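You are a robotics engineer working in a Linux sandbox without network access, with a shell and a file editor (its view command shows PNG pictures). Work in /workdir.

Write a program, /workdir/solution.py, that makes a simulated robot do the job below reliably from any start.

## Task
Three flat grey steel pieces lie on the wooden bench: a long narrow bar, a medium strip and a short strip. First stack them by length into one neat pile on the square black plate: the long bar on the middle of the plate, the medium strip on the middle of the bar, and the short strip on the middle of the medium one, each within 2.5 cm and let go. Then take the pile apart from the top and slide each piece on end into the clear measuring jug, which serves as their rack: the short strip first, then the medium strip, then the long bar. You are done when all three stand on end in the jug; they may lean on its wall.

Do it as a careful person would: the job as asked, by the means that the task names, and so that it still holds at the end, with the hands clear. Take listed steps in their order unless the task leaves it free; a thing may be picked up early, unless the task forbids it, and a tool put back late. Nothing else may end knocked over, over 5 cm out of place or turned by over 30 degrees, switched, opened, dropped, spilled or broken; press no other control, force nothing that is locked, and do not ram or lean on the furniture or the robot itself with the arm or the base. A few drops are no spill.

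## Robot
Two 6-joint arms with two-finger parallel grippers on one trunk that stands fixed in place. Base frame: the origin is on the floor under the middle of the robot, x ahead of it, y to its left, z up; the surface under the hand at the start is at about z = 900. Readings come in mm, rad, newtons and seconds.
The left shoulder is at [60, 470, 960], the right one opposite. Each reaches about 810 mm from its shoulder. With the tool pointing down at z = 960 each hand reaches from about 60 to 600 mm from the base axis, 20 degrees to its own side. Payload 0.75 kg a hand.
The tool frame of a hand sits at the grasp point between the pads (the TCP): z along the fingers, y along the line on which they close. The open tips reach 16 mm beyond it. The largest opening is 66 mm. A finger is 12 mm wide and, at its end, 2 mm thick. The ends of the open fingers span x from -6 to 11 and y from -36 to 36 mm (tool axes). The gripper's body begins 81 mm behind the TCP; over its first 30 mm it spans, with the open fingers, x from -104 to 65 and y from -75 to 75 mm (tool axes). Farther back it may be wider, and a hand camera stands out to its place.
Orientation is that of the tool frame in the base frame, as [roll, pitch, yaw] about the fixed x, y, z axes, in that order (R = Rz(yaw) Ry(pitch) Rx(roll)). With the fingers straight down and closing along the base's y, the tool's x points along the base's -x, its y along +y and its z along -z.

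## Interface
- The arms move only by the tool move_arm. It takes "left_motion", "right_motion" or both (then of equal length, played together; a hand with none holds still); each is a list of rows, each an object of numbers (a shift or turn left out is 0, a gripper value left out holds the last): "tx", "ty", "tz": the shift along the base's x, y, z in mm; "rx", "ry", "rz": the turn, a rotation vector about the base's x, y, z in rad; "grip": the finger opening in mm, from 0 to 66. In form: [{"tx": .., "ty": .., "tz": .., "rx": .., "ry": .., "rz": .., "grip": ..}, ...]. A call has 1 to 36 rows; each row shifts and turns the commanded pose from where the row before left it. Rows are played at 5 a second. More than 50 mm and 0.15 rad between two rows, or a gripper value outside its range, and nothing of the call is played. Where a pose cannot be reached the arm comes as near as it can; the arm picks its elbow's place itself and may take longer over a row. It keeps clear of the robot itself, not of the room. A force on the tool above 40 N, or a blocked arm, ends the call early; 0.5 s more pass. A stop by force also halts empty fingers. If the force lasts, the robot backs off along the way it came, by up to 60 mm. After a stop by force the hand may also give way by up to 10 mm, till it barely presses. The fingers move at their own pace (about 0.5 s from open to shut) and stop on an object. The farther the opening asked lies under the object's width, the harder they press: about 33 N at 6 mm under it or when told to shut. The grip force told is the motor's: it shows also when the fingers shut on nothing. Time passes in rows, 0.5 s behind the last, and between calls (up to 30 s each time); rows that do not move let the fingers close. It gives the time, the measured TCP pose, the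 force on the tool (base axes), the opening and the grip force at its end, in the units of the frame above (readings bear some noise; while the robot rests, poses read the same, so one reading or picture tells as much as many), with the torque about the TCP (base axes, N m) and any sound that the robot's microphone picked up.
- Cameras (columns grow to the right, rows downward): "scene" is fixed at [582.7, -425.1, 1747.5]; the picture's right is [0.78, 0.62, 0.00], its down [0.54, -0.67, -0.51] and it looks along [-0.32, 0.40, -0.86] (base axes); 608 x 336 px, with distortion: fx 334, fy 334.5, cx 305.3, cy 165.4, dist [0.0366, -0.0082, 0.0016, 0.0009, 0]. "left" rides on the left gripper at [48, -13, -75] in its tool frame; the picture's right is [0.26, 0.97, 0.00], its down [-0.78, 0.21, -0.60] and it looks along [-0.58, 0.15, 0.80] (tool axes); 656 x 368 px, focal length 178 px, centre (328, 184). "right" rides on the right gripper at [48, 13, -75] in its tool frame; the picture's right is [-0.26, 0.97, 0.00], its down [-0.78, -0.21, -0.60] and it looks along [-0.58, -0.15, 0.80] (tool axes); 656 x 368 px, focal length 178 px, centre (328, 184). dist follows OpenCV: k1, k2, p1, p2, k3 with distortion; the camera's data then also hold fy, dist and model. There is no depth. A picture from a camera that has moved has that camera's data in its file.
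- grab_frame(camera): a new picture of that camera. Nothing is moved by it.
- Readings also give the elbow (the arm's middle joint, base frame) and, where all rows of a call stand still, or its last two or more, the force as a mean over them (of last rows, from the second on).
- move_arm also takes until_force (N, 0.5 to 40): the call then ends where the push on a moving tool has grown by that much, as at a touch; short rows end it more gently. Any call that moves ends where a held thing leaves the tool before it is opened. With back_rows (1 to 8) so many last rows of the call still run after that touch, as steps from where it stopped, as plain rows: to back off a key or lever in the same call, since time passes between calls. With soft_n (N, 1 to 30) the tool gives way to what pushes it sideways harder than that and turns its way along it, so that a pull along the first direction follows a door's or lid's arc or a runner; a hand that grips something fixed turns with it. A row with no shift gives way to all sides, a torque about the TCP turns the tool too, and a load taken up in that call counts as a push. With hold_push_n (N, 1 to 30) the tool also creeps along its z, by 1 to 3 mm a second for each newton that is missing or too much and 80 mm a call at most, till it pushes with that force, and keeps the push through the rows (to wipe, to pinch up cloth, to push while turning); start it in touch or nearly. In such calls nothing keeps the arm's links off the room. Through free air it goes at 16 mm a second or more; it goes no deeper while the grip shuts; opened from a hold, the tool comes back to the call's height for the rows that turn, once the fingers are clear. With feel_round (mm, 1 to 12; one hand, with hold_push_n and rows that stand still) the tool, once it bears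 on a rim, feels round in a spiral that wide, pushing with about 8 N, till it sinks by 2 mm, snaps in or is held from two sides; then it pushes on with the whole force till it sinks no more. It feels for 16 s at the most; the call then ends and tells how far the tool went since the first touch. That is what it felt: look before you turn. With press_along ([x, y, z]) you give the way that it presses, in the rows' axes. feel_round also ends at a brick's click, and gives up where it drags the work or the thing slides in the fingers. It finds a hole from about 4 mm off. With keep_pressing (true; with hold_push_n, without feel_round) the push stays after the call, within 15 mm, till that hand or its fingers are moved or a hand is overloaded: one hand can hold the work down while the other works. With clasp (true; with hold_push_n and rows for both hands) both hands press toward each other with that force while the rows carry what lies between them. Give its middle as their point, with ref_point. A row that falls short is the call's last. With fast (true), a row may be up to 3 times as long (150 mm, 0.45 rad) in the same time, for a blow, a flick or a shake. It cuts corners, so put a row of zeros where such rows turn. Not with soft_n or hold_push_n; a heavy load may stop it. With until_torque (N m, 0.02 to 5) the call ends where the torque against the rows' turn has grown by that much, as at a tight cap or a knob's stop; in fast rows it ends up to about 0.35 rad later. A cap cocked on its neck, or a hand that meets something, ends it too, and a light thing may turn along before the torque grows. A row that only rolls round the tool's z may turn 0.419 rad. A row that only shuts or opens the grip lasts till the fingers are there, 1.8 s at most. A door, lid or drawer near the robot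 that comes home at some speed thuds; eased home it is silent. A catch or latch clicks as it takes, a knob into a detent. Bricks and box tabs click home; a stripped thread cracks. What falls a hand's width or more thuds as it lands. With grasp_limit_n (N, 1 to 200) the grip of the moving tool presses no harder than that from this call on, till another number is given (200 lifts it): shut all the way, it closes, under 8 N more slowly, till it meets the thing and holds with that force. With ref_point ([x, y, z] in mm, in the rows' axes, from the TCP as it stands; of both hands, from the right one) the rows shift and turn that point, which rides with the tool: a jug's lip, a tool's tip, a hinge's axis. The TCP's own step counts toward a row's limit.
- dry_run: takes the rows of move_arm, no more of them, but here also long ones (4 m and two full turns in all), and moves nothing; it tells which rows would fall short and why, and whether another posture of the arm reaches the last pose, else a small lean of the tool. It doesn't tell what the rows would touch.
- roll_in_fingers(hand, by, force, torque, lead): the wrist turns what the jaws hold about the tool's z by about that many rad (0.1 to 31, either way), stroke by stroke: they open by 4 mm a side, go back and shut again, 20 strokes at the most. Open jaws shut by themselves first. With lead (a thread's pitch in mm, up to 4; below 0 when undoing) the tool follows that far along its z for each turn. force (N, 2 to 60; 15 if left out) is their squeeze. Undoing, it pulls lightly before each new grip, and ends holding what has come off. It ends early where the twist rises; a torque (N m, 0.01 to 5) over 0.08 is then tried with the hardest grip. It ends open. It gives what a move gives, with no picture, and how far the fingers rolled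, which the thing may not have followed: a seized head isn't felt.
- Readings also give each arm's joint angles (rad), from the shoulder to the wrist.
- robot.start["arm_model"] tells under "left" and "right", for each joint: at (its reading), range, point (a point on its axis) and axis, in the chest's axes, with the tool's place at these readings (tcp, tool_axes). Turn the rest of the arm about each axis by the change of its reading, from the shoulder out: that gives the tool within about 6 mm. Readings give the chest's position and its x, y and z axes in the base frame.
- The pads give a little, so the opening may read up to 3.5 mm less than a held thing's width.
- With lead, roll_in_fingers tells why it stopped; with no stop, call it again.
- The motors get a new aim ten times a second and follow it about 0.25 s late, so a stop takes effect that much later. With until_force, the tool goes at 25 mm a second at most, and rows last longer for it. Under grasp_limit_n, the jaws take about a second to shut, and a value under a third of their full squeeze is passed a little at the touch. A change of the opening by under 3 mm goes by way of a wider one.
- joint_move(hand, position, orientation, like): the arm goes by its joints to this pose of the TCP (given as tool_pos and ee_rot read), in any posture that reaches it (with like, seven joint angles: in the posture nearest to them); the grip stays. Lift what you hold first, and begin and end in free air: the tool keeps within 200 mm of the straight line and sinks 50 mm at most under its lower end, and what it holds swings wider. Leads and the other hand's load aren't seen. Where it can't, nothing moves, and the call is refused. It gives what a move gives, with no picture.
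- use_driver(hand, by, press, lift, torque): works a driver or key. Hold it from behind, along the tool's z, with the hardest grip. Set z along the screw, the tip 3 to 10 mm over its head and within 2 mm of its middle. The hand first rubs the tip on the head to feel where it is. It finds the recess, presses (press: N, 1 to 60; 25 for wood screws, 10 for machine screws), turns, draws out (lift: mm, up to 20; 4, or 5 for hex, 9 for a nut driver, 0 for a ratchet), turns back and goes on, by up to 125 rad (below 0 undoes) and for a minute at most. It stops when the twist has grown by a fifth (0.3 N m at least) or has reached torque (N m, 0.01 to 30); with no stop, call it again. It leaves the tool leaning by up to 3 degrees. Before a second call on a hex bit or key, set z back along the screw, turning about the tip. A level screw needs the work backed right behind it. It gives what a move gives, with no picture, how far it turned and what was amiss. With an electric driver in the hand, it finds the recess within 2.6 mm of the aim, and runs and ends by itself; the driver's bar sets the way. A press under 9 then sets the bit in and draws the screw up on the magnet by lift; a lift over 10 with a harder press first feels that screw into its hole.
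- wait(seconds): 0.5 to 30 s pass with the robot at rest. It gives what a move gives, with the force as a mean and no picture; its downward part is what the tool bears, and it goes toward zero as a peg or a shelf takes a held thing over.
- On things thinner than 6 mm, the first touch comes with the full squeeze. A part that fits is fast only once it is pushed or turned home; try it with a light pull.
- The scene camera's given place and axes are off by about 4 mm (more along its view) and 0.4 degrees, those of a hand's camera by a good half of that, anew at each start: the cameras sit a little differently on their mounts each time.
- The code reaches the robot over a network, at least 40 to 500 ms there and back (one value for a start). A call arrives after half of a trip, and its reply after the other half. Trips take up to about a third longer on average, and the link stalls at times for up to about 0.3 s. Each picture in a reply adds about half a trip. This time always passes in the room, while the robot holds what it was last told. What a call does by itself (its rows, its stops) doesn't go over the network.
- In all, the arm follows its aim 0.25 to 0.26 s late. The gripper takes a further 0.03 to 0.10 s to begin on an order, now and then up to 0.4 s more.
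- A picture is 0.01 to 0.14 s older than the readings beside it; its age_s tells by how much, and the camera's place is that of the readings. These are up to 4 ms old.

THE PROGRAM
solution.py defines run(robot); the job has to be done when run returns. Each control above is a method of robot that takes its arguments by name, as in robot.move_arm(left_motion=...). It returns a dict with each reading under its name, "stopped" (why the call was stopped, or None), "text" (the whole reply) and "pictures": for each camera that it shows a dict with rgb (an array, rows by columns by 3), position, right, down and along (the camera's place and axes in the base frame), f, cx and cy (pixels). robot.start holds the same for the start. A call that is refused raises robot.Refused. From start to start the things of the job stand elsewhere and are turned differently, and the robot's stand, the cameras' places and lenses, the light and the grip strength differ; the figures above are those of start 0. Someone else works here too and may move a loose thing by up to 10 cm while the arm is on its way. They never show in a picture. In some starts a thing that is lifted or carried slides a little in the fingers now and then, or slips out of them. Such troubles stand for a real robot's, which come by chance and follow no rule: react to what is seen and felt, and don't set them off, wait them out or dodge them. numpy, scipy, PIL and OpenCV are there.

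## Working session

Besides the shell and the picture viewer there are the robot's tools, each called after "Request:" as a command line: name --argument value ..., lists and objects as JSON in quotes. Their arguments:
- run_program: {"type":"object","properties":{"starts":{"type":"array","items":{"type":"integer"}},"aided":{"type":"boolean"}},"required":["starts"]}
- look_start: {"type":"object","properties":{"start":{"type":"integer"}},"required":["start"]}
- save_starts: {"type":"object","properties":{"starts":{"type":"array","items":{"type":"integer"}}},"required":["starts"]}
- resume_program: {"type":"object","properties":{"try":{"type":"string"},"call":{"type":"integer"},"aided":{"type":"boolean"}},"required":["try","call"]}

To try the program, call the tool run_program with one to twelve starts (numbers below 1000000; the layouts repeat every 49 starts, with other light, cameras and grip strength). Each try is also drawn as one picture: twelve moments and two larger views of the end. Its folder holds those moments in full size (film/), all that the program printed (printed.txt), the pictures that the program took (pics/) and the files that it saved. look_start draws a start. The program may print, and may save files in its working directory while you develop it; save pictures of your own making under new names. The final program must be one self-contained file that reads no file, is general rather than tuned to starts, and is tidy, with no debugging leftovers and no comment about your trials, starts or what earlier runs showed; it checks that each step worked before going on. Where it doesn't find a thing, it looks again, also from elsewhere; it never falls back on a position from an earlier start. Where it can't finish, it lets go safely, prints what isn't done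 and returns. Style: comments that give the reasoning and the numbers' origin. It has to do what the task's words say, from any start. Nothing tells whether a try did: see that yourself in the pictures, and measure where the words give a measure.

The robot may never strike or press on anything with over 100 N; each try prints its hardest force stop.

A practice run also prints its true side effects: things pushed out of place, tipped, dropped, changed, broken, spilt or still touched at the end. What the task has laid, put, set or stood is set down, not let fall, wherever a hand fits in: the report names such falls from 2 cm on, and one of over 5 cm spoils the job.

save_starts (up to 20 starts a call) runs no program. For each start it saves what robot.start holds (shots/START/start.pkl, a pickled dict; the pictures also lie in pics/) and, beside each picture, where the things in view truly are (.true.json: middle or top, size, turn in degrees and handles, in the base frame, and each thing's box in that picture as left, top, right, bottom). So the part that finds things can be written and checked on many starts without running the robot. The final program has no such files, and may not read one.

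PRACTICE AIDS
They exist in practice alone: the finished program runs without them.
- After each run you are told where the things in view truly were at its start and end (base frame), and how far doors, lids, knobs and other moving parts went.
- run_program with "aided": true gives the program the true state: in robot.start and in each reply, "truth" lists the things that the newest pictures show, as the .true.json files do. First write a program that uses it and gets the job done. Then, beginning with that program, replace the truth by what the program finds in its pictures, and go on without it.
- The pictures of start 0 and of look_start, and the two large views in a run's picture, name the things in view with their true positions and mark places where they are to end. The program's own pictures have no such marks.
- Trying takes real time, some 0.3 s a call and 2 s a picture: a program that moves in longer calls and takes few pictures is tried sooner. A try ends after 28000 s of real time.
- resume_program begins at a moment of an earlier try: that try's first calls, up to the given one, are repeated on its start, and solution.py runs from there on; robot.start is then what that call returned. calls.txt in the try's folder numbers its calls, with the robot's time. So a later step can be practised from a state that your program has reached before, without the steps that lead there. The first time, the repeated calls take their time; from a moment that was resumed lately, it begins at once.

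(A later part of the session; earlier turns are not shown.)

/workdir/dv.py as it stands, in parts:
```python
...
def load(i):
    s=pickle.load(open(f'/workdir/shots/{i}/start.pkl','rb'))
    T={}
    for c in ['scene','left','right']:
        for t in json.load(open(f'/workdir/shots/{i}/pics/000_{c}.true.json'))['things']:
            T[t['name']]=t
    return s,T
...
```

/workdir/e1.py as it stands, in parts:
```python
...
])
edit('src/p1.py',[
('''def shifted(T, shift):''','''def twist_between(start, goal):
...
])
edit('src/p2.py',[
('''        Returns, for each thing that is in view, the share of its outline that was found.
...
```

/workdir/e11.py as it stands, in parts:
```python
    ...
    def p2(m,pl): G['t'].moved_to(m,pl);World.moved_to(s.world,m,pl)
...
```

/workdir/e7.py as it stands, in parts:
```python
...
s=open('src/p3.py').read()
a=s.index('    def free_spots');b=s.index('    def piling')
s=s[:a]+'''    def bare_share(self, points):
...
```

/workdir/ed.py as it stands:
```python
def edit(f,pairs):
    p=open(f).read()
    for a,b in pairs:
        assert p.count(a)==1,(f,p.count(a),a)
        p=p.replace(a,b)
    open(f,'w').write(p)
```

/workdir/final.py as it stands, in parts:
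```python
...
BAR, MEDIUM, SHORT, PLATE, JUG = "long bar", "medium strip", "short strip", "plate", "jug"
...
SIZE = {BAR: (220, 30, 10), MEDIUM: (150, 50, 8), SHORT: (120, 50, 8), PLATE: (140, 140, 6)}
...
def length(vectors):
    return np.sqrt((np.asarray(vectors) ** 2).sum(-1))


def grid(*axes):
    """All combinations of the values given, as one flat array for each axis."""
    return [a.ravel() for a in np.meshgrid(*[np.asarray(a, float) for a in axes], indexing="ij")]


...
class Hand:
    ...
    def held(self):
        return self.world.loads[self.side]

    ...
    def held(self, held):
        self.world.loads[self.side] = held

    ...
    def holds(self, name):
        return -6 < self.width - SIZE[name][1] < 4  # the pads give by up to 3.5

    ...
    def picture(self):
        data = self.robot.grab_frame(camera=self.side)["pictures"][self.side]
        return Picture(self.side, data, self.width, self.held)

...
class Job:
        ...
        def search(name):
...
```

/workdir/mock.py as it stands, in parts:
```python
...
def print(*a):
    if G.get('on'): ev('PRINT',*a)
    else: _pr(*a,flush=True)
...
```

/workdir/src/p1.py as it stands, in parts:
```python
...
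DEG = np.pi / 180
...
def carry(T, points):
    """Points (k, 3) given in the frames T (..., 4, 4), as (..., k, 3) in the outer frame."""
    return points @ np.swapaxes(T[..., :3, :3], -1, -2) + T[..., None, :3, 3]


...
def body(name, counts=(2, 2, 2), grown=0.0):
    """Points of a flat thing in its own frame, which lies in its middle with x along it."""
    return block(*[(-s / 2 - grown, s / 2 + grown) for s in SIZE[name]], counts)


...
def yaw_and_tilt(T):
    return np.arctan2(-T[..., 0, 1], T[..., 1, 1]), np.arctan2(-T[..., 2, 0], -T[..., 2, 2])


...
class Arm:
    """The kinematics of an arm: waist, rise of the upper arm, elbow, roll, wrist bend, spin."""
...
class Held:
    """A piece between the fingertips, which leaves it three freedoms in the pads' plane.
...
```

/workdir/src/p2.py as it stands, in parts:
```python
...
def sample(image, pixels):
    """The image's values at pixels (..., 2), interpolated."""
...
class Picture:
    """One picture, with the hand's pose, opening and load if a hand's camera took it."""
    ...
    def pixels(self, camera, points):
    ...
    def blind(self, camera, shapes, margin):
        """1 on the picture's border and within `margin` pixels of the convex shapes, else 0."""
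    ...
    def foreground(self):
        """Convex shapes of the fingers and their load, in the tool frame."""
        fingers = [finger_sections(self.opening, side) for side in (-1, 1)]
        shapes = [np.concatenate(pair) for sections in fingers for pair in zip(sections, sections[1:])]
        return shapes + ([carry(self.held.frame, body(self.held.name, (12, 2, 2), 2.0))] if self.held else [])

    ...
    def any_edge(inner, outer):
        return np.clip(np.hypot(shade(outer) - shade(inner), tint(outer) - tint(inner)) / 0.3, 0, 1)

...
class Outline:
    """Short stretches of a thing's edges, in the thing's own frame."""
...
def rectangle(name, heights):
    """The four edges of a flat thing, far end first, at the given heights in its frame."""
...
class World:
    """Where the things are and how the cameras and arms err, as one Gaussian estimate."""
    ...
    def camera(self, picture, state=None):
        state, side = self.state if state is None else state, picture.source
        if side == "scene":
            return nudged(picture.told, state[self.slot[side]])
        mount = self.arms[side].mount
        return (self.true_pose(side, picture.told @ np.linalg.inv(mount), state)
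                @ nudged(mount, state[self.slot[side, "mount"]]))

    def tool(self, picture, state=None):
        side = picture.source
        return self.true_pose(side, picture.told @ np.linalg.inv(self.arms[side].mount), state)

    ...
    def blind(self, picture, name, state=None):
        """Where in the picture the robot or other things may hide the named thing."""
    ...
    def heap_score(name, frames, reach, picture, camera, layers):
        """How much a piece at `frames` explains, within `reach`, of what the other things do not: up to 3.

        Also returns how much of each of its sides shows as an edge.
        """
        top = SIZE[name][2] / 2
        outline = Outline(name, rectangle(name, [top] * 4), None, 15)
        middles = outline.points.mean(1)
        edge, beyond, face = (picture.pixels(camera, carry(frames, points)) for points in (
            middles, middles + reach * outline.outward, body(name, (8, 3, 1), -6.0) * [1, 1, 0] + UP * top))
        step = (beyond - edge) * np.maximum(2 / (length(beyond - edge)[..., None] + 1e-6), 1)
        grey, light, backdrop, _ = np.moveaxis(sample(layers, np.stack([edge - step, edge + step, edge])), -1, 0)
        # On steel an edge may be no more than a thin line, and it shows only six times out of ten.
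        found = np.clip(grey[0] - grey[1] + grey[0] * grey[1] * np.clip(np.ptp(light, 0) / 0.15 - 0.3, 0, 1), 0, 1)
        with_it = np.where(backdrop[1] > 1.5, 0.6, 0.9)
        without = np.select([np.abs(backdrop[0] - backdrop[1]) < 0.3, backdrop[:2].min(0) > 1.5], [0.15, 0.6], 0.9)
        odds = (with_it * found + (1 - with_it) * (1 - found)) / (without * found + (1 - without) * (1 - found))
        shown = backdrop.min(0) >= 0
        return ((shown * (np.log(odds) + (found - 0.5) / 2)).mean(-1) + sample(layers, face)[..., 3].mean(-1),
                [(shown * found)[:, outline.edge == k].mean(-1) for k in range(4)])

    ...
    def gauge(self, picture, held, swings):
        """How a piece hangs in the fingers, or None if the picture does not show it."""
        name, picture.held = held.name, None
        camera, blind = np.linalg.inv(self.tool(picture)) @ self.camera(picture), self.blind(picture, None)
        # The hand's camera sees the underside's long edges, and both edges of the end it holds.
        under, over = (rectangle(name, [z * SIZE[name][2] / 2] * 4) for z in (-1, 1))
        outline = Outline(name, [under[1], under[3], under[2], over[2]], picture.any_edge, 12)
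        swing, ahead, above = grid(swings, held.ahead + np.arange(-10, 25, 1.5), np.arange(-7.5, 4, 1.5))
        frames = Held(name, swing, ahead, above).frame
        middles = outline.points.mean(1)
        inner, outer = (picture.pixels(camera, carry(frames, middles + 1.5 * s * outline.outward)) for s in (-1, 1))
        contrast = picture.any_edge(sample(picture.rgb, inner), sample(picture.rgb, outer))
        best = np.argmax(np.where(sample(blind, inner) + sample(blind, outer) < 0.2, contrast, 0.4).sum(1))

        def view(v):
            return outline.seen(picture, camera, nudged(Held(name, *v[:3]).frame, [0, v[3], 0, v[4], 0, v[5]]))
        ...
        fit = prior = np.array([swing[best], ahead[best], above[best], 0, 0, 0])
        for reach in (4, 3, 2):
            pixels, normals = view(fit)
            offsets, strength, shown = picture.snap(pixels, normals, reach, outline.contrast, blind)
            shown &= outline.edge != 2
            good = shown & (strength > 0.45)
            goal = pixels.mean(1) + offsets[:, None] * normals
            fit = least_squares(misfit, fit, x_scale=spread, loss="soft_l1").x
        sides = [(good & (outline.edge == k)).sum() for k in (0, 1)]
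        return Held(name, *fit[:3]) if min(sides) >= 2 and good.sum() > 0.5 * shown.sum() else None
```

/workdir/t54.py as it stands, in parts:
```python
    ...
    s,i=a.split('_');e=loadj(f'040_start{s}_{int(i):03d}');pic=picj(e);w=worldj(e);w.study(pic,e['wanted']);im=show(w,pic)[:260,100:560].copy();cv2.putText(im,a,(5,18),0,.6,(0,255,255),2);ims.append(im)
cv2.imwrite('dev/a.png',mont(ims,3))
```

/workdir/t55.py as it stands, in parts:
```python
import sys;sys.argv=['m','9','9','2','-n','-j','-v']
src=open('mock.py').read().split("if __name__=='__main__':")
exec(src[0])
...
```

```bash
cd /workdir; export OMP_NUM_THREADS=1; cat > t60.py <<'E'
"""collect gauge pictures -> dev/gauges.pkl (rgb as png bytes, camera in tool frame, prior)"""
import glob,re,pickle
exec(open('src/p1.py').read());exec(open('src/p2.py').read())
out=[]
for f in sorted(glob.glob('runs/*/log.txt')):
    if int(f[5:8])<20: continue
    ctx=None;it=[]
    for l in open(f):
        m=re.search(r'\] (stand_up|slide_in|lay_down|pick|put|check_rack|take_stock)',l)
        if m: ctx=m[1]
        m=re.search(r'gauge#(\d+) (\w+) tilt (-?\d+) swing (-?\d+)->(-?[\d.]+) ahead (\d+)->([\d.]+) above (-?[\d.]+)(?: true hang (\S+))?',l)
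        if m: it.append((ctx,m))
    if not it: continue
    try: L=pickle.load(open(f[:-3]+'pkl','rb'))
    except Exception as e: print(f,e);continue
    for ctx,m in it:
        e=L['looks'][int(m[1])];w=World({h:Arm(h,L['start']) for h in('left','right')});b=e['before']
        try:
            for k in b:
                if isinstance(b[k],np.ndarray): assert k not in w.__dict__ or np.shape(w.__dict__[k])==b[k].shape,k
            w.__dict__.update(b);w.loads={k:None for k in w.loads}
            p=Picture(e['source'],e['data'],e['opening'],None);cam=np.linalg.inv(w.tool(p))@w.camera(p);bl=w.blind(p,None)
        except Exception as x: print(f,repr(x));break
        d=dict(e['data']);d['rgb']=cv2.imencode('.png',np.asarray(d['rgb'],np.uint8))[1]
        out.append(dict(run=f[5:-8],idx=int(m[1]),ctx=ctx,source=e['source'],data=d,opening=e['opening'],held=e['held'],cam=cam,tool=w.tool(p),blind=cv2.imencode('.png',bl.astype(np.uint8))[1],old=(m[2],float(m[5]),float(m[7]),float(m[8])),hang=m[9] and float(m[9]),T=e['T']))
pickle.dump(out,open('dev/gauges.pkl','wb'));print(len(out))
E
python t60.py; sed -n 1,53p src/p2.py
```

```text
runs/020_start17/log.txt [Errno 2] No such file or directory: 'runs/020_start17/log.pkl'
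runs/020_start41/log.txt [Errno 2] No such file or directory: 'runs/020_start41/log.pkl'
runs/028_start115/log.txt [Errno 2] No such file or directory: 'runs/028_start115/log.pkl'
runs/028_start136/log.txt [Errno 2] No such file or directory: 'runs/028_start136/log.pkl'
runs/028_start137/log.txt [Errno 2] No such file or directory: 'runs/028_start137/log.pkl'
runs/028_start99/log.txt [Errno 2] No such file or directory: 'runs/028_start99/log.pkl'
runs/034_start137/log.txt [Errno 2] No such file or directory: 'runs/034_start137/log.pkl'
runs/034_start142/log.txt [Errno 2] No such file or directory: 'runs/034_start142/log.pkl'
runs/034_start189/log.txt [Errno 2] No such file or directory: 'runs/034_start189/log.pkl'
234


# ------------------------------------------------------------------------------------ seeing

# Scores of a search that are enough to confirm a thing where it was expected, to take it to be
# near there, and to take it to be anywhere. A thing in plain view scores 0.8 or more.
LIKELY, SURE, PLAIN = 0.45, 0.7, 0.78
WORKTOP = block((310, 694), (-450, 450), (BENCH, BENCH), (49, 113, 1))  # points all over the bench's middle


def sample(image, pixels):
    """The image's values at pixels (..., 2), interpolated."""
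    flat = np.asarray(pixels, np.float32).reshape(-1, 2)
    padded = np.zeros((-(-max(len(flat), 1) // 1024) * 1024, 2), np.float32)  # OpenCV wants short rows
    padded[:len(flat)] = flat
    values = cv2.remap(image, padded.reshape(-1, 1024, 2), None, cv2.INTER_LINEAR,
                       borderMode=cv2.BORDER_REPLICATE)
    return values.reshape(len(padded), -1)[:len(flat)].reshape(pixels.shape[:-1] + image.shape[2:])


def tint(rgb):
    return np.log((rgb[..., 0] + 4) / (rgb[..., 2] + 4))


def shade(rgb):
    return np.log(rgb.mean(-1) + 10)


class Picture:
    """One picture, with the hand's pose, opening and load if a hand's camera took it."""

    def __init__(self, source, data, opening=OPEN, held=None):
        self.source, self.opening, self.held = source, opening, held
        self.told = camera_pose(data)
        self.focal = np.array([data["f"], data.get("fy", data["f"])], float)
        self.centre = np.array([data["cx"], data["cy"]], float)
        self.distortion = data.get("dist")
        self.rgb = cv2.GaussianBlur(np.asarray(data["rgb"], np.float32), (0, 0), 0.6)
        self.wood = 0.0

    def pixels(self, camera, points):
        local = (points - camera[:3, 3]) @ camera[:3, :3]
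        # Points behind the camera or far to its side land well outside the picture.
        xy = local[..., :2] / np.maximum(local[..., 2:], 0.02 * length(local)[..., None])
        if self.distortion is not None:
            k1, k2, p1, p2, k3 = self.distortion
            x, y = xy[..., 0], xy[..., 1]
            r2 = np.minimum(x * x + y * y, 1.5)
            gain = 1 + r2 * (k1 + r2 * (k2 + r2 * k3))
            xy = np.stack([x * gain + 2 * p1 * x * y + p2 * (r2 + 2 * x * x),
                           y * gain + 2 * p2 * x * y + p1 * (r2 + 2 * y * y)], -1)
        return xy * self.focal + self.centre
```

```bash
cd /workdir; export OMP_NUM_THREADS=1; cat > t61.py <<'E'
"""gauge test set. python t61.py show i j k | stats"""
import pickle,sys
exec(open('src/p1.py').read());exec(open('src/p2.py').read())
G=pickle.load(open('dev/gauges.pkl','rb'))
class W(World):
    def __init__(s,g): s.g=g
    def tool(s,p): return s.g['tool']
    def camera(s,p): return s.g['tool']@s.g['cam']
    def blind(s,p,n): return cv2.imdecode(s.g['blind'],0).astype(np.float32)
def pic(g):
    d=dict(g['data']);d['rgb']=cv2.imdecode(d['rgb'],1);return Picture(g['source'],d,g['opening'])
def run1(g,held=None):
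    h=held or Held(*g['held']);return W(g).gauge(pic(g),h,h.swing+np.arange(-30,21,2)*DEG) if W.gauge.__code__.co_argcount==4 else W(g).gauge(pic(g),h)
def draw(g,hs):
    p=pic(g);k=1.6;im=cv2.resize((255*(p.rgb[:,:,::-1]/255)**.65).astype(np.uint8),None,fx=k,fy=k)
    for h,c in zip(hs,[(0,255,0),(0,0,255),(255,255,0)]):
        if h is None: continue
        P=p.pixels(g['cam'],carry(h.frame,body(h.name)))
        for q in P: cv2.circle(im,tuple(np.clip((q+.5)*k,-999,2999).astype(int).tolist()),3,c,1)
    im=im[:500,330:720].copy();cv2.putText(im,f"{g['run']}#{g['idx']}",(3,490),0,.55,(0,255,255),1);return im
def sheet(ims,n=4):
    ims=ims+[0*ims[0]]*(-len(ims)%n);cv2.imwrite('dev/a.png',np.vstack([np.hstack(ims[i:i+n]) for i in range(0,len(ims),n)]))
f=lambda h:None if h is None else np.round([h.swing/DEG,h.ahead,h.above],1)
if __name__=='__main__':
    if sys.argv[1]=='show':
        ims=[]
        for i in map(int,sys.argv[2:]):
            g=G[i];h=run1(g);print(i,g['run'],g['ctx'],g['held'][0],f(Held(*g['held'])),f(h),g['hang'],round(yaw_and_tilt(g['tool'])[1]/DEG));ims.append(draw(g,[Held(*g['held']),h]))
        sheet(ims)
    else:
        for i,g in enumerate(G):
            h=run1(g);h0=Held(*g['held'])
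            if h is None or (np.abs(f(h)-f(h0))>([5,7,5] if g['ctx']=='slide_in' else [16,11,8])).any() or (np.abs(f(h)-g['old'][1:])>[3,4,3]).any(): print(i,g['run'],g['idx'],g['ctx'],h0.name,f(h0),f(h),g['old'],g['hang'],round(yaw_and_tilt(g['tool'])[1]/DEG))
E
python t61.py stats
```

```text
21 028_start107 37 slide_in medium strip [15.7 68.1 -4.1] [16.  55.5 -3.9] ('ok', 16.0, 55.5, -3.9) 19.0 36
34 034_start148 30 slide_in short strip [16.  44.9 -3.6] [17.  36.1 -4.1] ('ok', 17.0, 36.1, -4.1) -1.0 16
40 034_start150 24 slide_in short strip [14.8 49.  -4.9] None ('FAILED', 14.8, 49.0, -4.9) 0.0 16
42 034_start150 35 slide_in medium strip [23.4 45.3 -1.7] [23.8 52.6 -1.8] ('ok', 23.8, 52.6, -1.8) 0.0 24
47 034_start154 33 slide_in short strip [18.7 42.5 -4.6] None ('FAILED', 18.7, 42.5, -4.6) -4.0 19
49 034_start154 39 slide_in medium strip [18.6 53.2 -1.7] None ('FAILED', 18.6, 53.2, -1.7) 0.0 18
54 034_start157 30 slide_in short strip [18.8 43.1 -3.5] None ('FAILED', 18.8, 43.1, -3.5) -1.0 19
69 034_start168 23 stand_up short strip [40.7 37.8 -6.1] [ 50.7  54.2 -10. ] ('ok', 50.7, 54.2, -10.0) 5.0 56
70 034_start168 25 slide_in short strip [ 50.7  54.2 -10. ] [ 51.2  45.1 -10. ] ('ok', 51.2, 45.1, -10.0) 0.0 51
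86 034_start181 44 slide_in long bar [41.  55.  -2.9] [44.1 63.9 -5.1] ('ok', 44.1, 63.9, -5.1) 5.0 51
91 034_start193 31 slide_in medium strip [16.7 50.  -0.7] None ('FAILED', 16.7, 50.0, -0.7) -1.0 17
95 035_start152 33 slide_in short strip [14.4 44.4 -5.2] None ('FAILED', 14.4, 44.4, -5.2) 0.0 15
99 035_start152 45 slide_in long bar [22.8 59.  -3.4] [22.7 66.3 -2.7] ('ok', 22.7, 66.3, -2.7) 10.0 33
121 035_start165 21 stand_up short strip [44.6 40.  -4.5] [ 58.   56.3 -11.4] ('ok', 58.0, 56.3, -11.4) 1.0 60
142 035_start167 38 slide_in long bar [33.2 57.2 -2.6] [42.2 55.9 -3.4] ('ok', 42.2, 55.9, -3.4) 1.0 44
144 035_start169 24 slide_in short strip [17.4 49.1 -3.6] None ('FAILED', 17.4, 49.1, -3.6) -1.0 17
150 035_start170 31 stand_up short strip [11.3 44.6 -3.6] [14.2 58.8 -4.3] ('ok', 14.2, 58.8, -4.3) -18.0 -4
151 035_start170 33 slide_in short strip [14.2 58.8 -4.3] [14.5 48.6 -4.4] ('ok', 14.5, 48.6, -4.4) 10.0 24
164 035_start185 20 stand_up short strip [44.6 41.5 -2.4] [42.9 53.  -5. ] ('ok', 42.9, 53.0, -5.0) 17.0 60
175 035_start238 23 stand_up short strip [44.5 38.6 -4.6] [51.1 49.7 -6.2] ('ok', 51.1, 49.7, -6.2) 9.0 60
178 035_start238 30 stand_up medium strip [26.8 46.7 -0.1] [28.2 63.  -1.8] ('ok', 28.2, 63.0, -1.8) 14.0 42
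187 042_start17 47 stand_up short strip [58.3 48.6 -2.6] None ('FAILED', 58.3, 48.6, -2.6) 23.0 73
193 042_start17 76 stand_up long bar [55.  55.   1.5] None ('FAILED', 55.0, 55.0, 1.5) -1.0 70
194 042_start17 78 slide_in long bar [55.  55.   1.5] [72.  56.3 -8.9] ('ok', 72.0, 56.3, -8.9) -5.0 66
222 042_start44 69 slide_in medium strip [15.3 53.4 -2.9] [15.9 45.9 -2.6] ('ok', 15.9, 45.9, -2.6) 1.0 16
224 042_start44 75 slide_in long bar [13.1 54.9 -0.8] [-17.2  50.9  -6.2] ('ok', -17.2, 50.9, -6.2) 7.0 23
228 042_start9 66 slide_in short strip [19.3 40.7 -2.6] None ('FAILED', 19.3, 40.7, -2.6) 0.0 19
```

```bash
cd /workdir; export OMP_NUM_THREADS=1; python t61.py show 224 40 49 69 121 142 187 193 194 178 21 228
```

```text
224 042_start44 slide_in long bar [13.1 54.9 -0.8] [-17.2  50.9  -6.2] 7.0 23
40 034_start150 slide_in short strip [14.8 49.  -4.9] None 0.0 16
49 034_start154 slide_in medium strip [18.6 53.2 -1.7] None 0.0 18
69 034_start168 stand_up short strip [40.7 37.8 -6.1] [ 50.7  54.2 -10. ] 5.0 56
121 035_start165 stand_up short strip [44.6 40.  -4.5] [ 58.   56.3 -11.4] 1.0 60
142 035_start167 slide_in long bar [33.2 57.2 -2.6] [42.2 55.9 -3.4] 1.0 44
187 042_start17 stand_up short strip [58.3 48.6 -2.6] None 23.0 73
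193 042_start17 stand_up long bar [55.  55.   1.5] None -1.0 70
194 042_start17 slide_in long bar [55.  55.   1.5] [72.  56.3 -8.9] -5.0 66
178 035_start238 stand_up medium strip [26.8 46.7 -0.1] [28.2 63.  -1.8] 14.0 42
21 028_start107 slide_in medium strip [15.7 68.1 -4.1] [16.  55.5 -3.9] 19.0 36
228 042_start9 slide_in short strip [19.3 40.7 -2.6] None 0.0 19
```

View /workdir/dev/a.png

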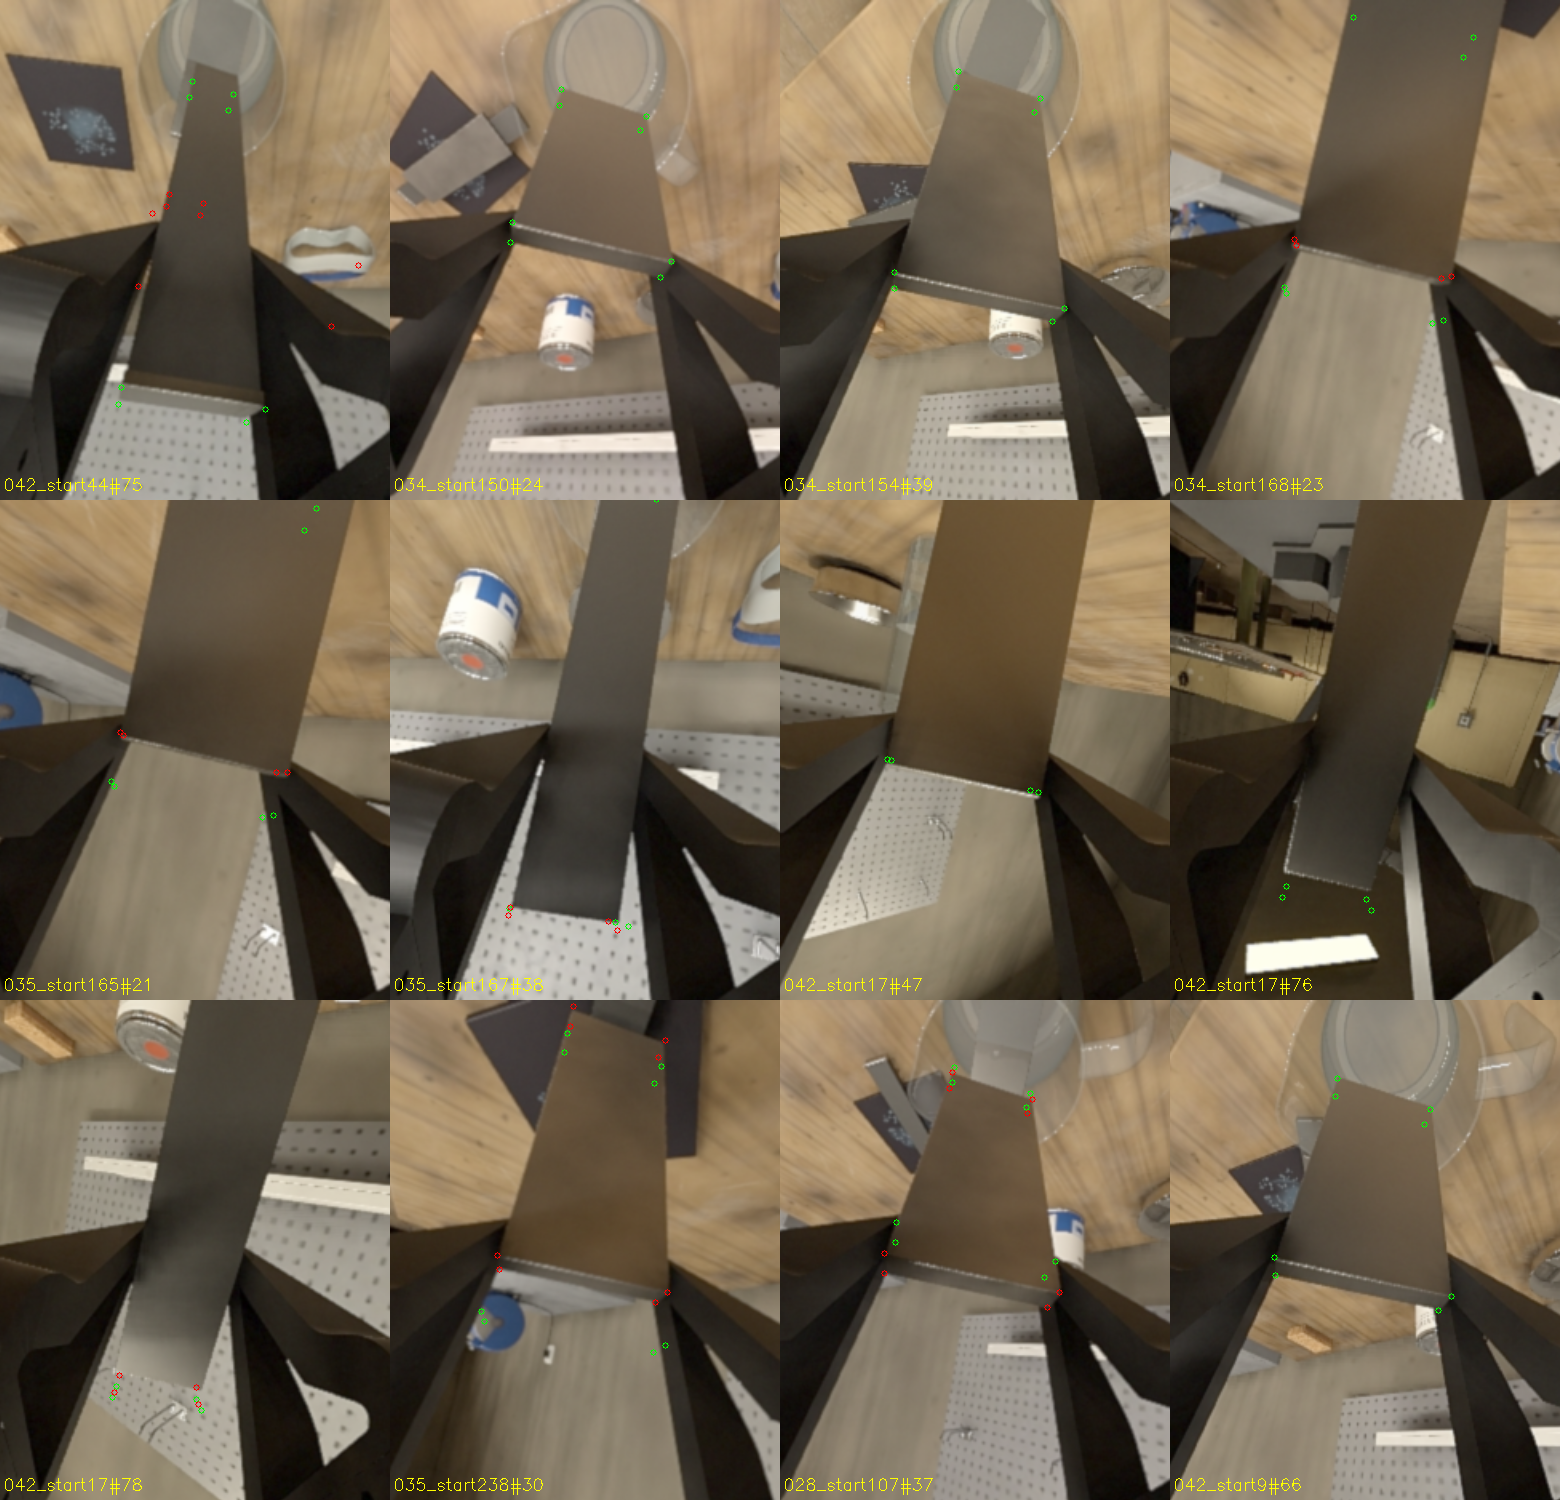

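```bash
cd /workdir; export OMP_NUM_THREADS=1; mkdir -p bak/c12a; cp src/*.py bak/c12a/; cat > t62.py <<'E'
exec(open('t61.py').read().split("if __name__")[0])
import time
rng=np.random.default_rng(0);pert=float(sys.argv[1]);E=[];t0=time.time()
for i,g in enumerate(G):
    h0=Held(*g['held']);h0=Held(h0.name,h0.swing+rng.uniform(-1,1)*pert*DEG,h0.ahead+rng.uniform(-1,0.3)*pert*.6,h0.above);h=run1(g,h0)
    if g['hang'] is None: continue
    tilt=yaw_and_tilt(g['tool'])[1]/DEG;c=[tilt-g['hang']]+([tilt+g['hang']] if g['run'][:3]>='037' else []);s=(h or h0).swing/DEG;e=min((s-x for x in c),key=abs)
    E.append((e,h is None,s))
    if abs(e)>(4 if h else 99): print(i,g['run'],g['ctx'],h0.name,f(h0),f(h),'err %.1f'%e)
E=np.array(E);ok=E[:,1]==0;print(len(E),'failed',(~ok).sum(),'time %.2f'%((time.time()-t0)/len(G)))
for m in(E[:,2]<30,E[:,2]>=30): print(np.percentile(E[ok&m,0],[0,2,10,50,90,98,100]).round(1),E[ok&m,0].std().round(2))
E
python t62.py 0 > o1.txt & python t62.py 15 > o2.txt; wait; cat o1.txt o2.txt; grep -n "gauge" src/p*.py mock.py
```

```text
224 042_start44 slide_in long bar [13.1 54.9 -0.8] [-17.2  50.9  -6.2] err -33.2
234 failed 10 time 0.06
[-33.2  -1.5  -1.   -0.3   0.4   0.7   1. ] 3.26
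[-2.2 -1.5 -1.1 -0.5  0.3  1.   2.2] 0.65
234 failed 12 time 0.06
[-1.7 -1.5 -0.9 -0.2  0.4  0.7  1.1] 0.54
[-2.2 -1.5 -1.1 -0.5  0.2  0.8  0.9] 0.58
src/p2.py:765:    def gauge(self, picture, held, swings):
src/p4.py:203:            self.gauge(picture)
src/p4.py:206:    def gauge(self, picture):
src/p4.py:209:        picture.held = self.held = self.world.gauge(picture, self.held, swings) or self.held
src/p4.py:489:            hand.gauge(hand.picture())
src/p4.py:656:            hand.gauge(hand.picture())
mock.py:26:World.gauge=lambda w,pic,held,sw:held
```

```bash
cd /workdir; export OMP_NUM_THREADS=1; python - <<'E'
from ed import edit
edit('src/p2.py',[('''        # The hand's camera sees the underside's long edges, and both edges of the end it holds.
        under, over = (rectangle(name, [z * SIZE[name][2] / 2] * 4) for z in (-1, 1))
        outline = Outline(name, [under[1], under[3], under[2], over[2]], picture.any_edge, 12)
''','''        # The hand's camera sees the piece's underside, and both edges of the end it holds.
        under, over = (rectangle(name, [z * SIZE[name][2] / 2] * 4) for z in (-1, 1))
        outline = Outline(name, under + [over[2]], picture.any_edge, 12)
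'''),('''        middles = outline.points.mean(1)
        inner, outer = (picture.pixels(camera, carry(frames, middles + 1.5 * s * outline.outward)) for s in (-1, 1))
''','''        middles = outline.points.mean(1)
        # The probes lie 3 px to either side of an edge, since the piece may hang a little askew.
        aside = outline.outward * length(carry(held.frame, middles) - camera[:3, 3])[:, None] * 3 / picture.focal[0]
        inner, outer = (picture.pixels(camera, carry(frames, middles + s * aside)) for s in (-1, 1))
'''),("for k in (0, 1)]\n        return Held","for k in (1, 3)]\n        return Held")])
E
python t62.py 0 > o1.txt & python t62.py 15 > o2.txt; wait; cat o1.txt o2.txt
```

```text
224 042_start44 slide_in long bar [13.1 54.9 -0.8] [-17.2  50.9  -6.2] err -33.2
234 failed 11 time 0.06
[-33.2  -1.6  -1.   -0.1   0.6   0.7   1.8] 3.31
[-2.2 -1.5 -1.1 -0.4  0.2  1.4  1.8] 0.64
224 042_start44 slide_in long bar [ 5.8 47.7 -0.8] [-17.9  39.3  -6.7] err -33.9
234 failed 11 time 0.06
[-33.9  -1.5  -0.8  -0.1   0.6   0.7   1.8] 3.38
[-2.4 -1.5 -1.2 -0.5  0.2  0.8  1.7] 0.6
```

```bash
cd /workdir; export OMP_NUM_THREADS=1; cat > t63.py <<'E'
exec(open('t61.py').read().split("if __name__")[0])
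np.set_printoptions(precision=1,suppress=True,linewidth=250)
g=G[int(sys.argv[1])];picture=pic(g);camera=g['cam'];blind=W(g).blind(0,0);held=Held(*g['held']);name=held.name
under, over = (rectangle(name, [z * SIZE[name][2] / 2] * 4) for z in (-1, 1))
outline = Outline(name, under + [over[2]], picture.any_edge, 12);middles = outline.points.mean(1)
aside = outline.outward * length(carry(held.frame, middles) - camera[:3, 3])[:, None] * 3 / picture.focal[0]
swing, ahead, above = grid(held.swing+np.arange(-30,21,2)*DEG, held.ahead + np.arange(-10, 25, 1.5), np.arange(-7.5, 4, 1.5))
frames = Held(name, swing, ahead, above).frame
inner, outer = (picture.pixels(camera, carry(frames, middles + s * aside)) for s in (-1, 1))
contrast = picture.any_edge(sample(picture.rgb, inner), sample(picture.rgb, outer));vis=sample(blind, inner) + sample(blind, outer) < 0.2
S=np.where(vis,contrast,.4).sum(1);print(outline.edge)
for s in np.unique(swing):
    k=np.argmax(np.where(swing==s,S,-9));print('%.0f %.1f %.1f S %.1f'%(s/DEG,ahead[k],above[k],S[k]),''.join((' ' if i and outline.edge[i]!=outline.edge[i-1] else '')+(str(min(9,int(c*10))) if v else '.') for i,(c,v) in enumerate(zip(contrast[k],vis[k]))))
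E
python t63.py 224; python t63.py 40
```

```text
[0 0 1 1 1 1 1 1 1 1 1 1 1 1 1 1 1 1 1 1 2 2 3 3 3 3 3 3 3 3 3 3 3 3 3 3 3 3 3 3 4 4]
-17 50.9 -7.5 S 25.3 00 001100110001936299 90 999999999999999999 .2
-15 44.9 -6.0 S 24.8 00 000000111009972999 .. ..9999999999999999 .1
-13 47.9 -7.5 S 24.2 00 001100000009931999 .1 ..9999999999999999 .1
-11 49.4 -7.5 S 23.6 00 11000100001993198. .1 ..9999999999999999 .1
-9 55.4 -7.5 S 23.5 .. 0000000000069950.. .1 ..9999999999999999 .1
-7 44.9 -7.5 S 22.9 .. ...100000099960... .0 ...99999999999.... .9
-5 44.9 -7.5 S 22.2 .. .....001119995.... .1 ....99999999...... .9
-3 49.4 -6.0 S 22.0 .. ......01205998.... .0 ....9999999....... .9
-1 52.4 -3.0 S 22.2 .. ......01101899.... .1 ....9999999....... 99
1 46.4 -7.5 S 24.0 .. ........399994.... .9 ....99999......... 99
3 49.4 -6.0 S 24.1 .. ........489996.... .9 ....99999......... 99
5 50.9 -6.0 S 24.2 .. ........899997.... .9 ....9999.......... 99
7 52.4 -4.5 S 24.0 .. .........99999.... .9 ....9999.......... 99
9 52.4 -4.5 S 24.6 .. .........99999.... 99 ....9999.......... 99
11 53.9 -3.0 S 24.6 .. .........99999.... 99 ....9999.......... 99
13 59.9 0.0 S 23.9 .. .........99999.... 99 ....999........... 99
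15 55.4 -4.5 S 23.4 .. ..........9999.... 99 ....999........... 99
17 56.9 -3.0 S 23.4 .. ..........9999.... 99 ....999........... 99
19 56.9 -4.5 S 23.4 .. ..........9999.... 99 ....999........... 99
21 62.9 1.5 S 23.4 .. ..........9999.... 99 ....999........... 99
23 61.4 3.0 S 23.3 .. ..........9999.... 99 ....999........... 89
25 56.9 -1.5 S 22.8 .. ..........4999.... 99 ....999........... 99
27 56.9 -1.5 S 22.5 .. ..........3899.... 99 ....999........... 99
29 61.4 1.5 S 22.2 .. ...........999.... 99 ....99............ 99
31 61.4 3.0 S 22.2 .. ...........999.... 99 ....99............ 99
33 61.4 3.0 S 22.2 .. ...........999.... 99 ....99............ 99
[0 0 0 0 1 1 1 1 1 1 1 1 1 1 2 2 2 2 3 3 3 3 3 3 3 3 3 3 4 4 4 4]
-15 42.0 -6.0 S 9.5 0000 0000000092 0000 9995111110 .999
-13 43.5 -6.0 S 10.7 0..0 0000000088 0000 9995111110 .999
-11 46.5 -7.5 S 12.0 .... 0000000098 0000 99920111.. .999
-9 46.5 -7.5 S 13.3 .... ..00001098 0000 999311.... .999
-7 48.0 -7.5 S 13.5 .... ...0000099 0000 99720..... .999
-5 46.5 -7.5 S 14.1 .... ....000198 0000 9961...... .999
-3 39.0 -7.5 S 15.5 .... ....001992 .000 99955..... .899
-1 40.5 -7.5 S 15.5 .... ....002991 .000 9959...... .999
1 40.5 -6.0 S 16.5 .... ....00179. .999 .996...... .565
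3 42.0 -6.0 S 18.2 .... ....00299. .999 .989...... .999
5 40.5 -7.5 S 19.3 .... .....4999. .999 .999...... .787
7 42.0 -7.5 S 19.6 .... .....6999. .999 .99....... .999
9 43.5 -7.5 S 19.9 .... .....9999. .999 .99....... .999
11 46.5 -6.0 S 20.4 .... .....7999. .999 .99....... 9999
13 49.5 -4.5 S 20.0 .... ......999. .999 .99....... 9999
15 51.0 -4.5 S 20.6 .... ......9999 .999 .99....... 9999
17 48.0 -7.5 S 20.3 .... ......7999 .999 99........ 9999
19 48.0 -7.5 S 20.1 .... ......9599 .999 99........ 9999
21 52.5 -4.5 S 20.5 .... ......9999 .999 99........ 9999
23 54.0 -3.0 S 20.7 .... ......9999 8999 97........ 8999
25 54.0 -3.0 S 20.5 .... ......6999 7999 99........ 9999
27 55.5 -1.5 S 19.6 .... .......996 7999 99........ 7999
29 55.5 1.5 S 19.2 .... ......995. 6999 .9........ 9999
31 54.0 -1.5 S 18.7 .... .......69. 8999 .7........ 9999
33 54.0 -3.0 S 19.0 .... .......299 7999 .9........ 9999
35 55.5 0.0 S 18.8 .... .......49. 9999 .9........ 9999
```

```bash
cd /workdir; export OMP_NUM_THREADS=1; python - <<'E'
from ed import edit
edit('src/p2.py',[('''        camera, blind = np.linalg.inv(self.tool(picture)) @ self.camera(picture), self.blind(picture, None)
''','''        camera = np.linalg.inv(self.tool(picture)) @ self.camera(picture)
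        blind = picture.blind(camera, picture.foreground(), 4)
''')])
E
python t62.py 0 > o1.txt & python t62.py 15 > o2.txt; wait; cat o1.txt o2.txt; python t61.py stats
```

```text
234 failed 0 time 0.06
[-1.7 -1.2 -0.7 -0.1  0.6  0.8  1.8] 0.53
[-2.2 -1.3 -1.1 -0.4  0.2  0.9  1.6] 0.58
234 failed 0 time 0.07
[-1.8 -1.1 -0.6 -0.   0.6  1.   1.8] 0.51
[-2.4 -1.4 -1.2 -0.4  0.2  0.6  1.2] 0.55
15 028_start100 41 slide_in long bar [59.9 54.7 -2.8] [60.8 54.  -2.5] ('ok', 61.2, 61.3, -2.3) 9.0 70
20 028_start107 35 stand_up medium strip [15.3 57.1 -3.9] [16.  55.5 -3.9] ('ok', 15.7, 68.1, -4.1) -16.0 0
21 028_start107 37 slide_in medium strip [15.7 68.1 -4.1] [16.  55.5 -3.9] ('ok', 16.0, 55.5, -3.9) 19.0 36
34 034_start148 30 slide_in short strip [16.  44.9 -3.6] [16.6 44.4 -4. ] ('ok', 17.0, 36.1, -4.1) -1.0 16
41 034_start150 33 stand_up medium strip [19.7 48.7  1.3] [25.2 49.8 -0.7] ('ok', 23.4, 45.3, -1.7) 10.0 35
42 034_start150 35 slide_in medium strip [23.4 45.3 -1.7] [24.3 52.9 -1.5] ('ok', 23.8, 52.6, -1.8) 0.0 24
47 034_start154 33 slide_in short strip [18.7 42.5 -4.6] [22.6 46.6 -5. ] ('FAILED', 18.7, 42.5, -4.6) -4.0 19
53 034_start157 28 stand_up short strip [31.1 42.9 -3. ] [17.6 49.2 -4.4] ('ok', 18.8, 43.1, -3.5) 27.0 46
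57 034_start157 37 slide_in medium strip [19.5 48.4 -1.5] [19.8 53.3 -1.6] ('ok', 20.4, 48.9, -1.4) -1.0 20
69 034_start168 23 stand_up short strip [40.7 37.8 -6.1] [ 50.7  54.2 -10. ] ('ok', 50.7, 54.2, -10.0) 5.0 56
70 034_start168 25 slide_in short strip [ 50.7  54.2 -10. ] [ 50.9  45.  -10.2] ('ok', 51.2, 45.1, -10.0) 0.0 51
84 034_start181 38 slide_in medium strip [28.2 52.5 -4.5] [30.2 57.  -5.3] ('ok', 30.5, 50.0, -4.6) 7.0 38
86 034_start181 44 slide_in long bar [41.  55.  -2.9] [44.2 63.9 -5.1] ('ok', 44.1, 63.9, -5.1) 5.0 51
99 035_start152 45 slide_in long bar [22.8 59.  -3.4] [23.3 60.  -2.1] ('ok', 22.7, 66.3, -2.7) 10.0 33
121 035_start165 21 stand_up short strip [44.6 40.  -4.5] [ 57.9  56.3 -11.5] ('ok', 58.0, 56.3, -11.4) 1.0 60
140 035_start167 34 stand_up long bar [33.5 53.6  0.1] [31.8 52.2 -2.8] ('ok', 31.9, 60.0, -2.8) 16.0 49
142 035_start167 38 slide_in long bar [33.2 57.2 -2.6] [42.4 55.8 -3.3] ('ok', 42.2, 55.9, -3.4) 1.0 44
150 035_start170 31 stand_up short strip [11.3 44.6 -3.6] [14.7 48.9 -3.9] ('ok', 14.2, 58.8, -4.3) -18.0 -4
151 035_start170 33 slide_in short strip [14.2 58.8 -4.3] [14.  48.6 -4.2] ('ok', 14.5, 48.6, -4.4) 10.0 24
152 035_start170 37 stand_up medium strip [45.3 45.9 -1.4] [36.8 54.4 -2.2] ('ok', 37.0, 49.8, -2.3) 23.0 60
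161 035_start171 31 slide_in medium strip [23.3 43.  -3. ] [23.2 50.9 -3.3] ('ok', 22.4, 43.2, -3.6) 11.0 34
164 035_start185 20 stand_up short strip [44.6 41.5 -2.4] [42.9 53.  -5. ] ('ok', 42.9, 53.0, -5.0) 17.0 60
178 035_start238 30 stand_up medium strip [26.8 46.7 -0.1] [27.6 62.9 -2.1] ('ok', 28.2, 63.0, -1.8) 14.0 42
185 042_start17 45 stand_up short strip [47.9 40.2 -0.6] [31.5 48.4 -3.6] ('ok', 32.9, 49.1, -2.5) 31.0 63
187 042_start17 47 stand_up short strip [58.3 48.6 -2.6] [50.  47.5 -3.9] ('FAILED', 58.3, 48.6, -2.6) 23.0 73
193 042_start17 76 stand_up long bar [55.  55.   1.5] [71.2 56.6 -9.3] ('FAILED', 55.0, 55.0, 1.5) -1.0 70
194 042_start17 78 slide_in long bar [55.  55.   1.5] [72.2 56.3 -8.8] ('ok', 72.0, 56.3, -8.9) -5.0 66
219 042_start44 53 stand_up short strip [31.7 48.1 -3.1] [18.6 54.5 -4.5] ('ok', 20.1, 48.3, -3.5) 27.0 47
222 042_start44 69 slide_in medium strip [15.3 53.4 -2.9] [15.7 50.7 -2.6] ('ok', 15.9, 45.9, -2.6) 1.0 16
223 042_start44 73 stand_up long bar [19.7 54.1  0. ] [13.3 59.2 -0.5] ('ok', 13.1, 54.9, -0.8) 21.0 35
224 042_start44 75 slide_in long bar [13.1 54.9 -0.8] [16.3 60.3 -1.4] ('ok', -17.2, 50.9, -6.2) 7.0 23
231 042_start9 104 stand_up long bar [26.8 54.8  2.5] [16.6 51.8  0.7] ('ok', 16.7, 56.3, 0.7) 25.0 42
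```

```bash
cd /workdir; export OMP_NUM_THREADS=1; cat > t64.py <<'E'
exec(open('t61.py').read().split("if __name__")[0])
TN={BAR:'sawn flat bar',MEDIUM:'long butt strip',SHORT:'short butt strip'};E=[]
for i,g in enumerate(G):
    h=run1(g);t=g['T'][TN[h.name]];e=((g['tool']@h.frame)[:3,3]-t['centre'])[2];o=Held(h.name,g['old'][1]*DEG,*g['old'][2:]);eo=((g['tool']@o.frame)[:3,3]-t['centre'])[2];E.append((e,eo))
    if abs(e)>5.5: print(i,g['run'],g['ctx'],h.name,f(h),round(e,1),round(eo,1))
print(np.percentile(E,[0,2,10,50,90,98,100],axis=0).round(1).T)
E
python t64.py; python t61.py show 69 70 86 15
```

```text
4 020_start36 stand_up long bar [51.7 55.7 -1. ] 8.5 8.5
6 020_start36 slide_in long bar [52.8 55.7 -1.5] 6.6 6.6
14 028_start100 stand_up long bar [60.1 54.6 -2.7] 5.6 5.6
15 028_start100 slide_in long bar [60.8 54.  -2.5] 7.9 0.6
70 034_start168 slide_in short strip [ 50.9  45.  -10.2] 12.4 12.3
74 034_start168 slide_in long bar [47.  56.8 -3.6] 8.3 8.5
127 035_start165 stand_up long bar [60.6 57.8 -4. ] 5.9 5.8
128 035_start165 slide_in long bar [65.3 62.6 -4.7] 8.5 8.4
140 035_start167 stand_up long bar [31.8 52.2 -2.8] 6.8 -0.7
160 035_start171 stand_up medium strip [24.1 43.5 -2.3] 7.3 7.7
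193 042_start17 stand_up long bar [71.2 56.6 -9.3] 8.4 12.2
194 042_start17 slide_in long bar [72.2 56.3 -8.8] 8.5 8.4
[[ -5.4  -2.8  -1.3   0.5   3.9   8.3  12.4]
 [-14.   -3.1  -1.3   0.8   4.3   8.5  16.3]]
69 034_start168 stand_up short strip [40.7 37.8 -6.1] [ 50.7  54.2 -10. ] 5.0 56
70 034_start168 slide_in short strip [ 50.7  54.2 -10. ] [ 50.9  45.  -10.2] 0.0 51
86 034_start181 slide_in long bar [41.  55.  -2.9] [44.2 63.9 -5.1] 5.0 51
15 028_start100 slide_in long bar [59.9 54.7 -2.8] [60.8 54.  -2.5] 9.0 70
```

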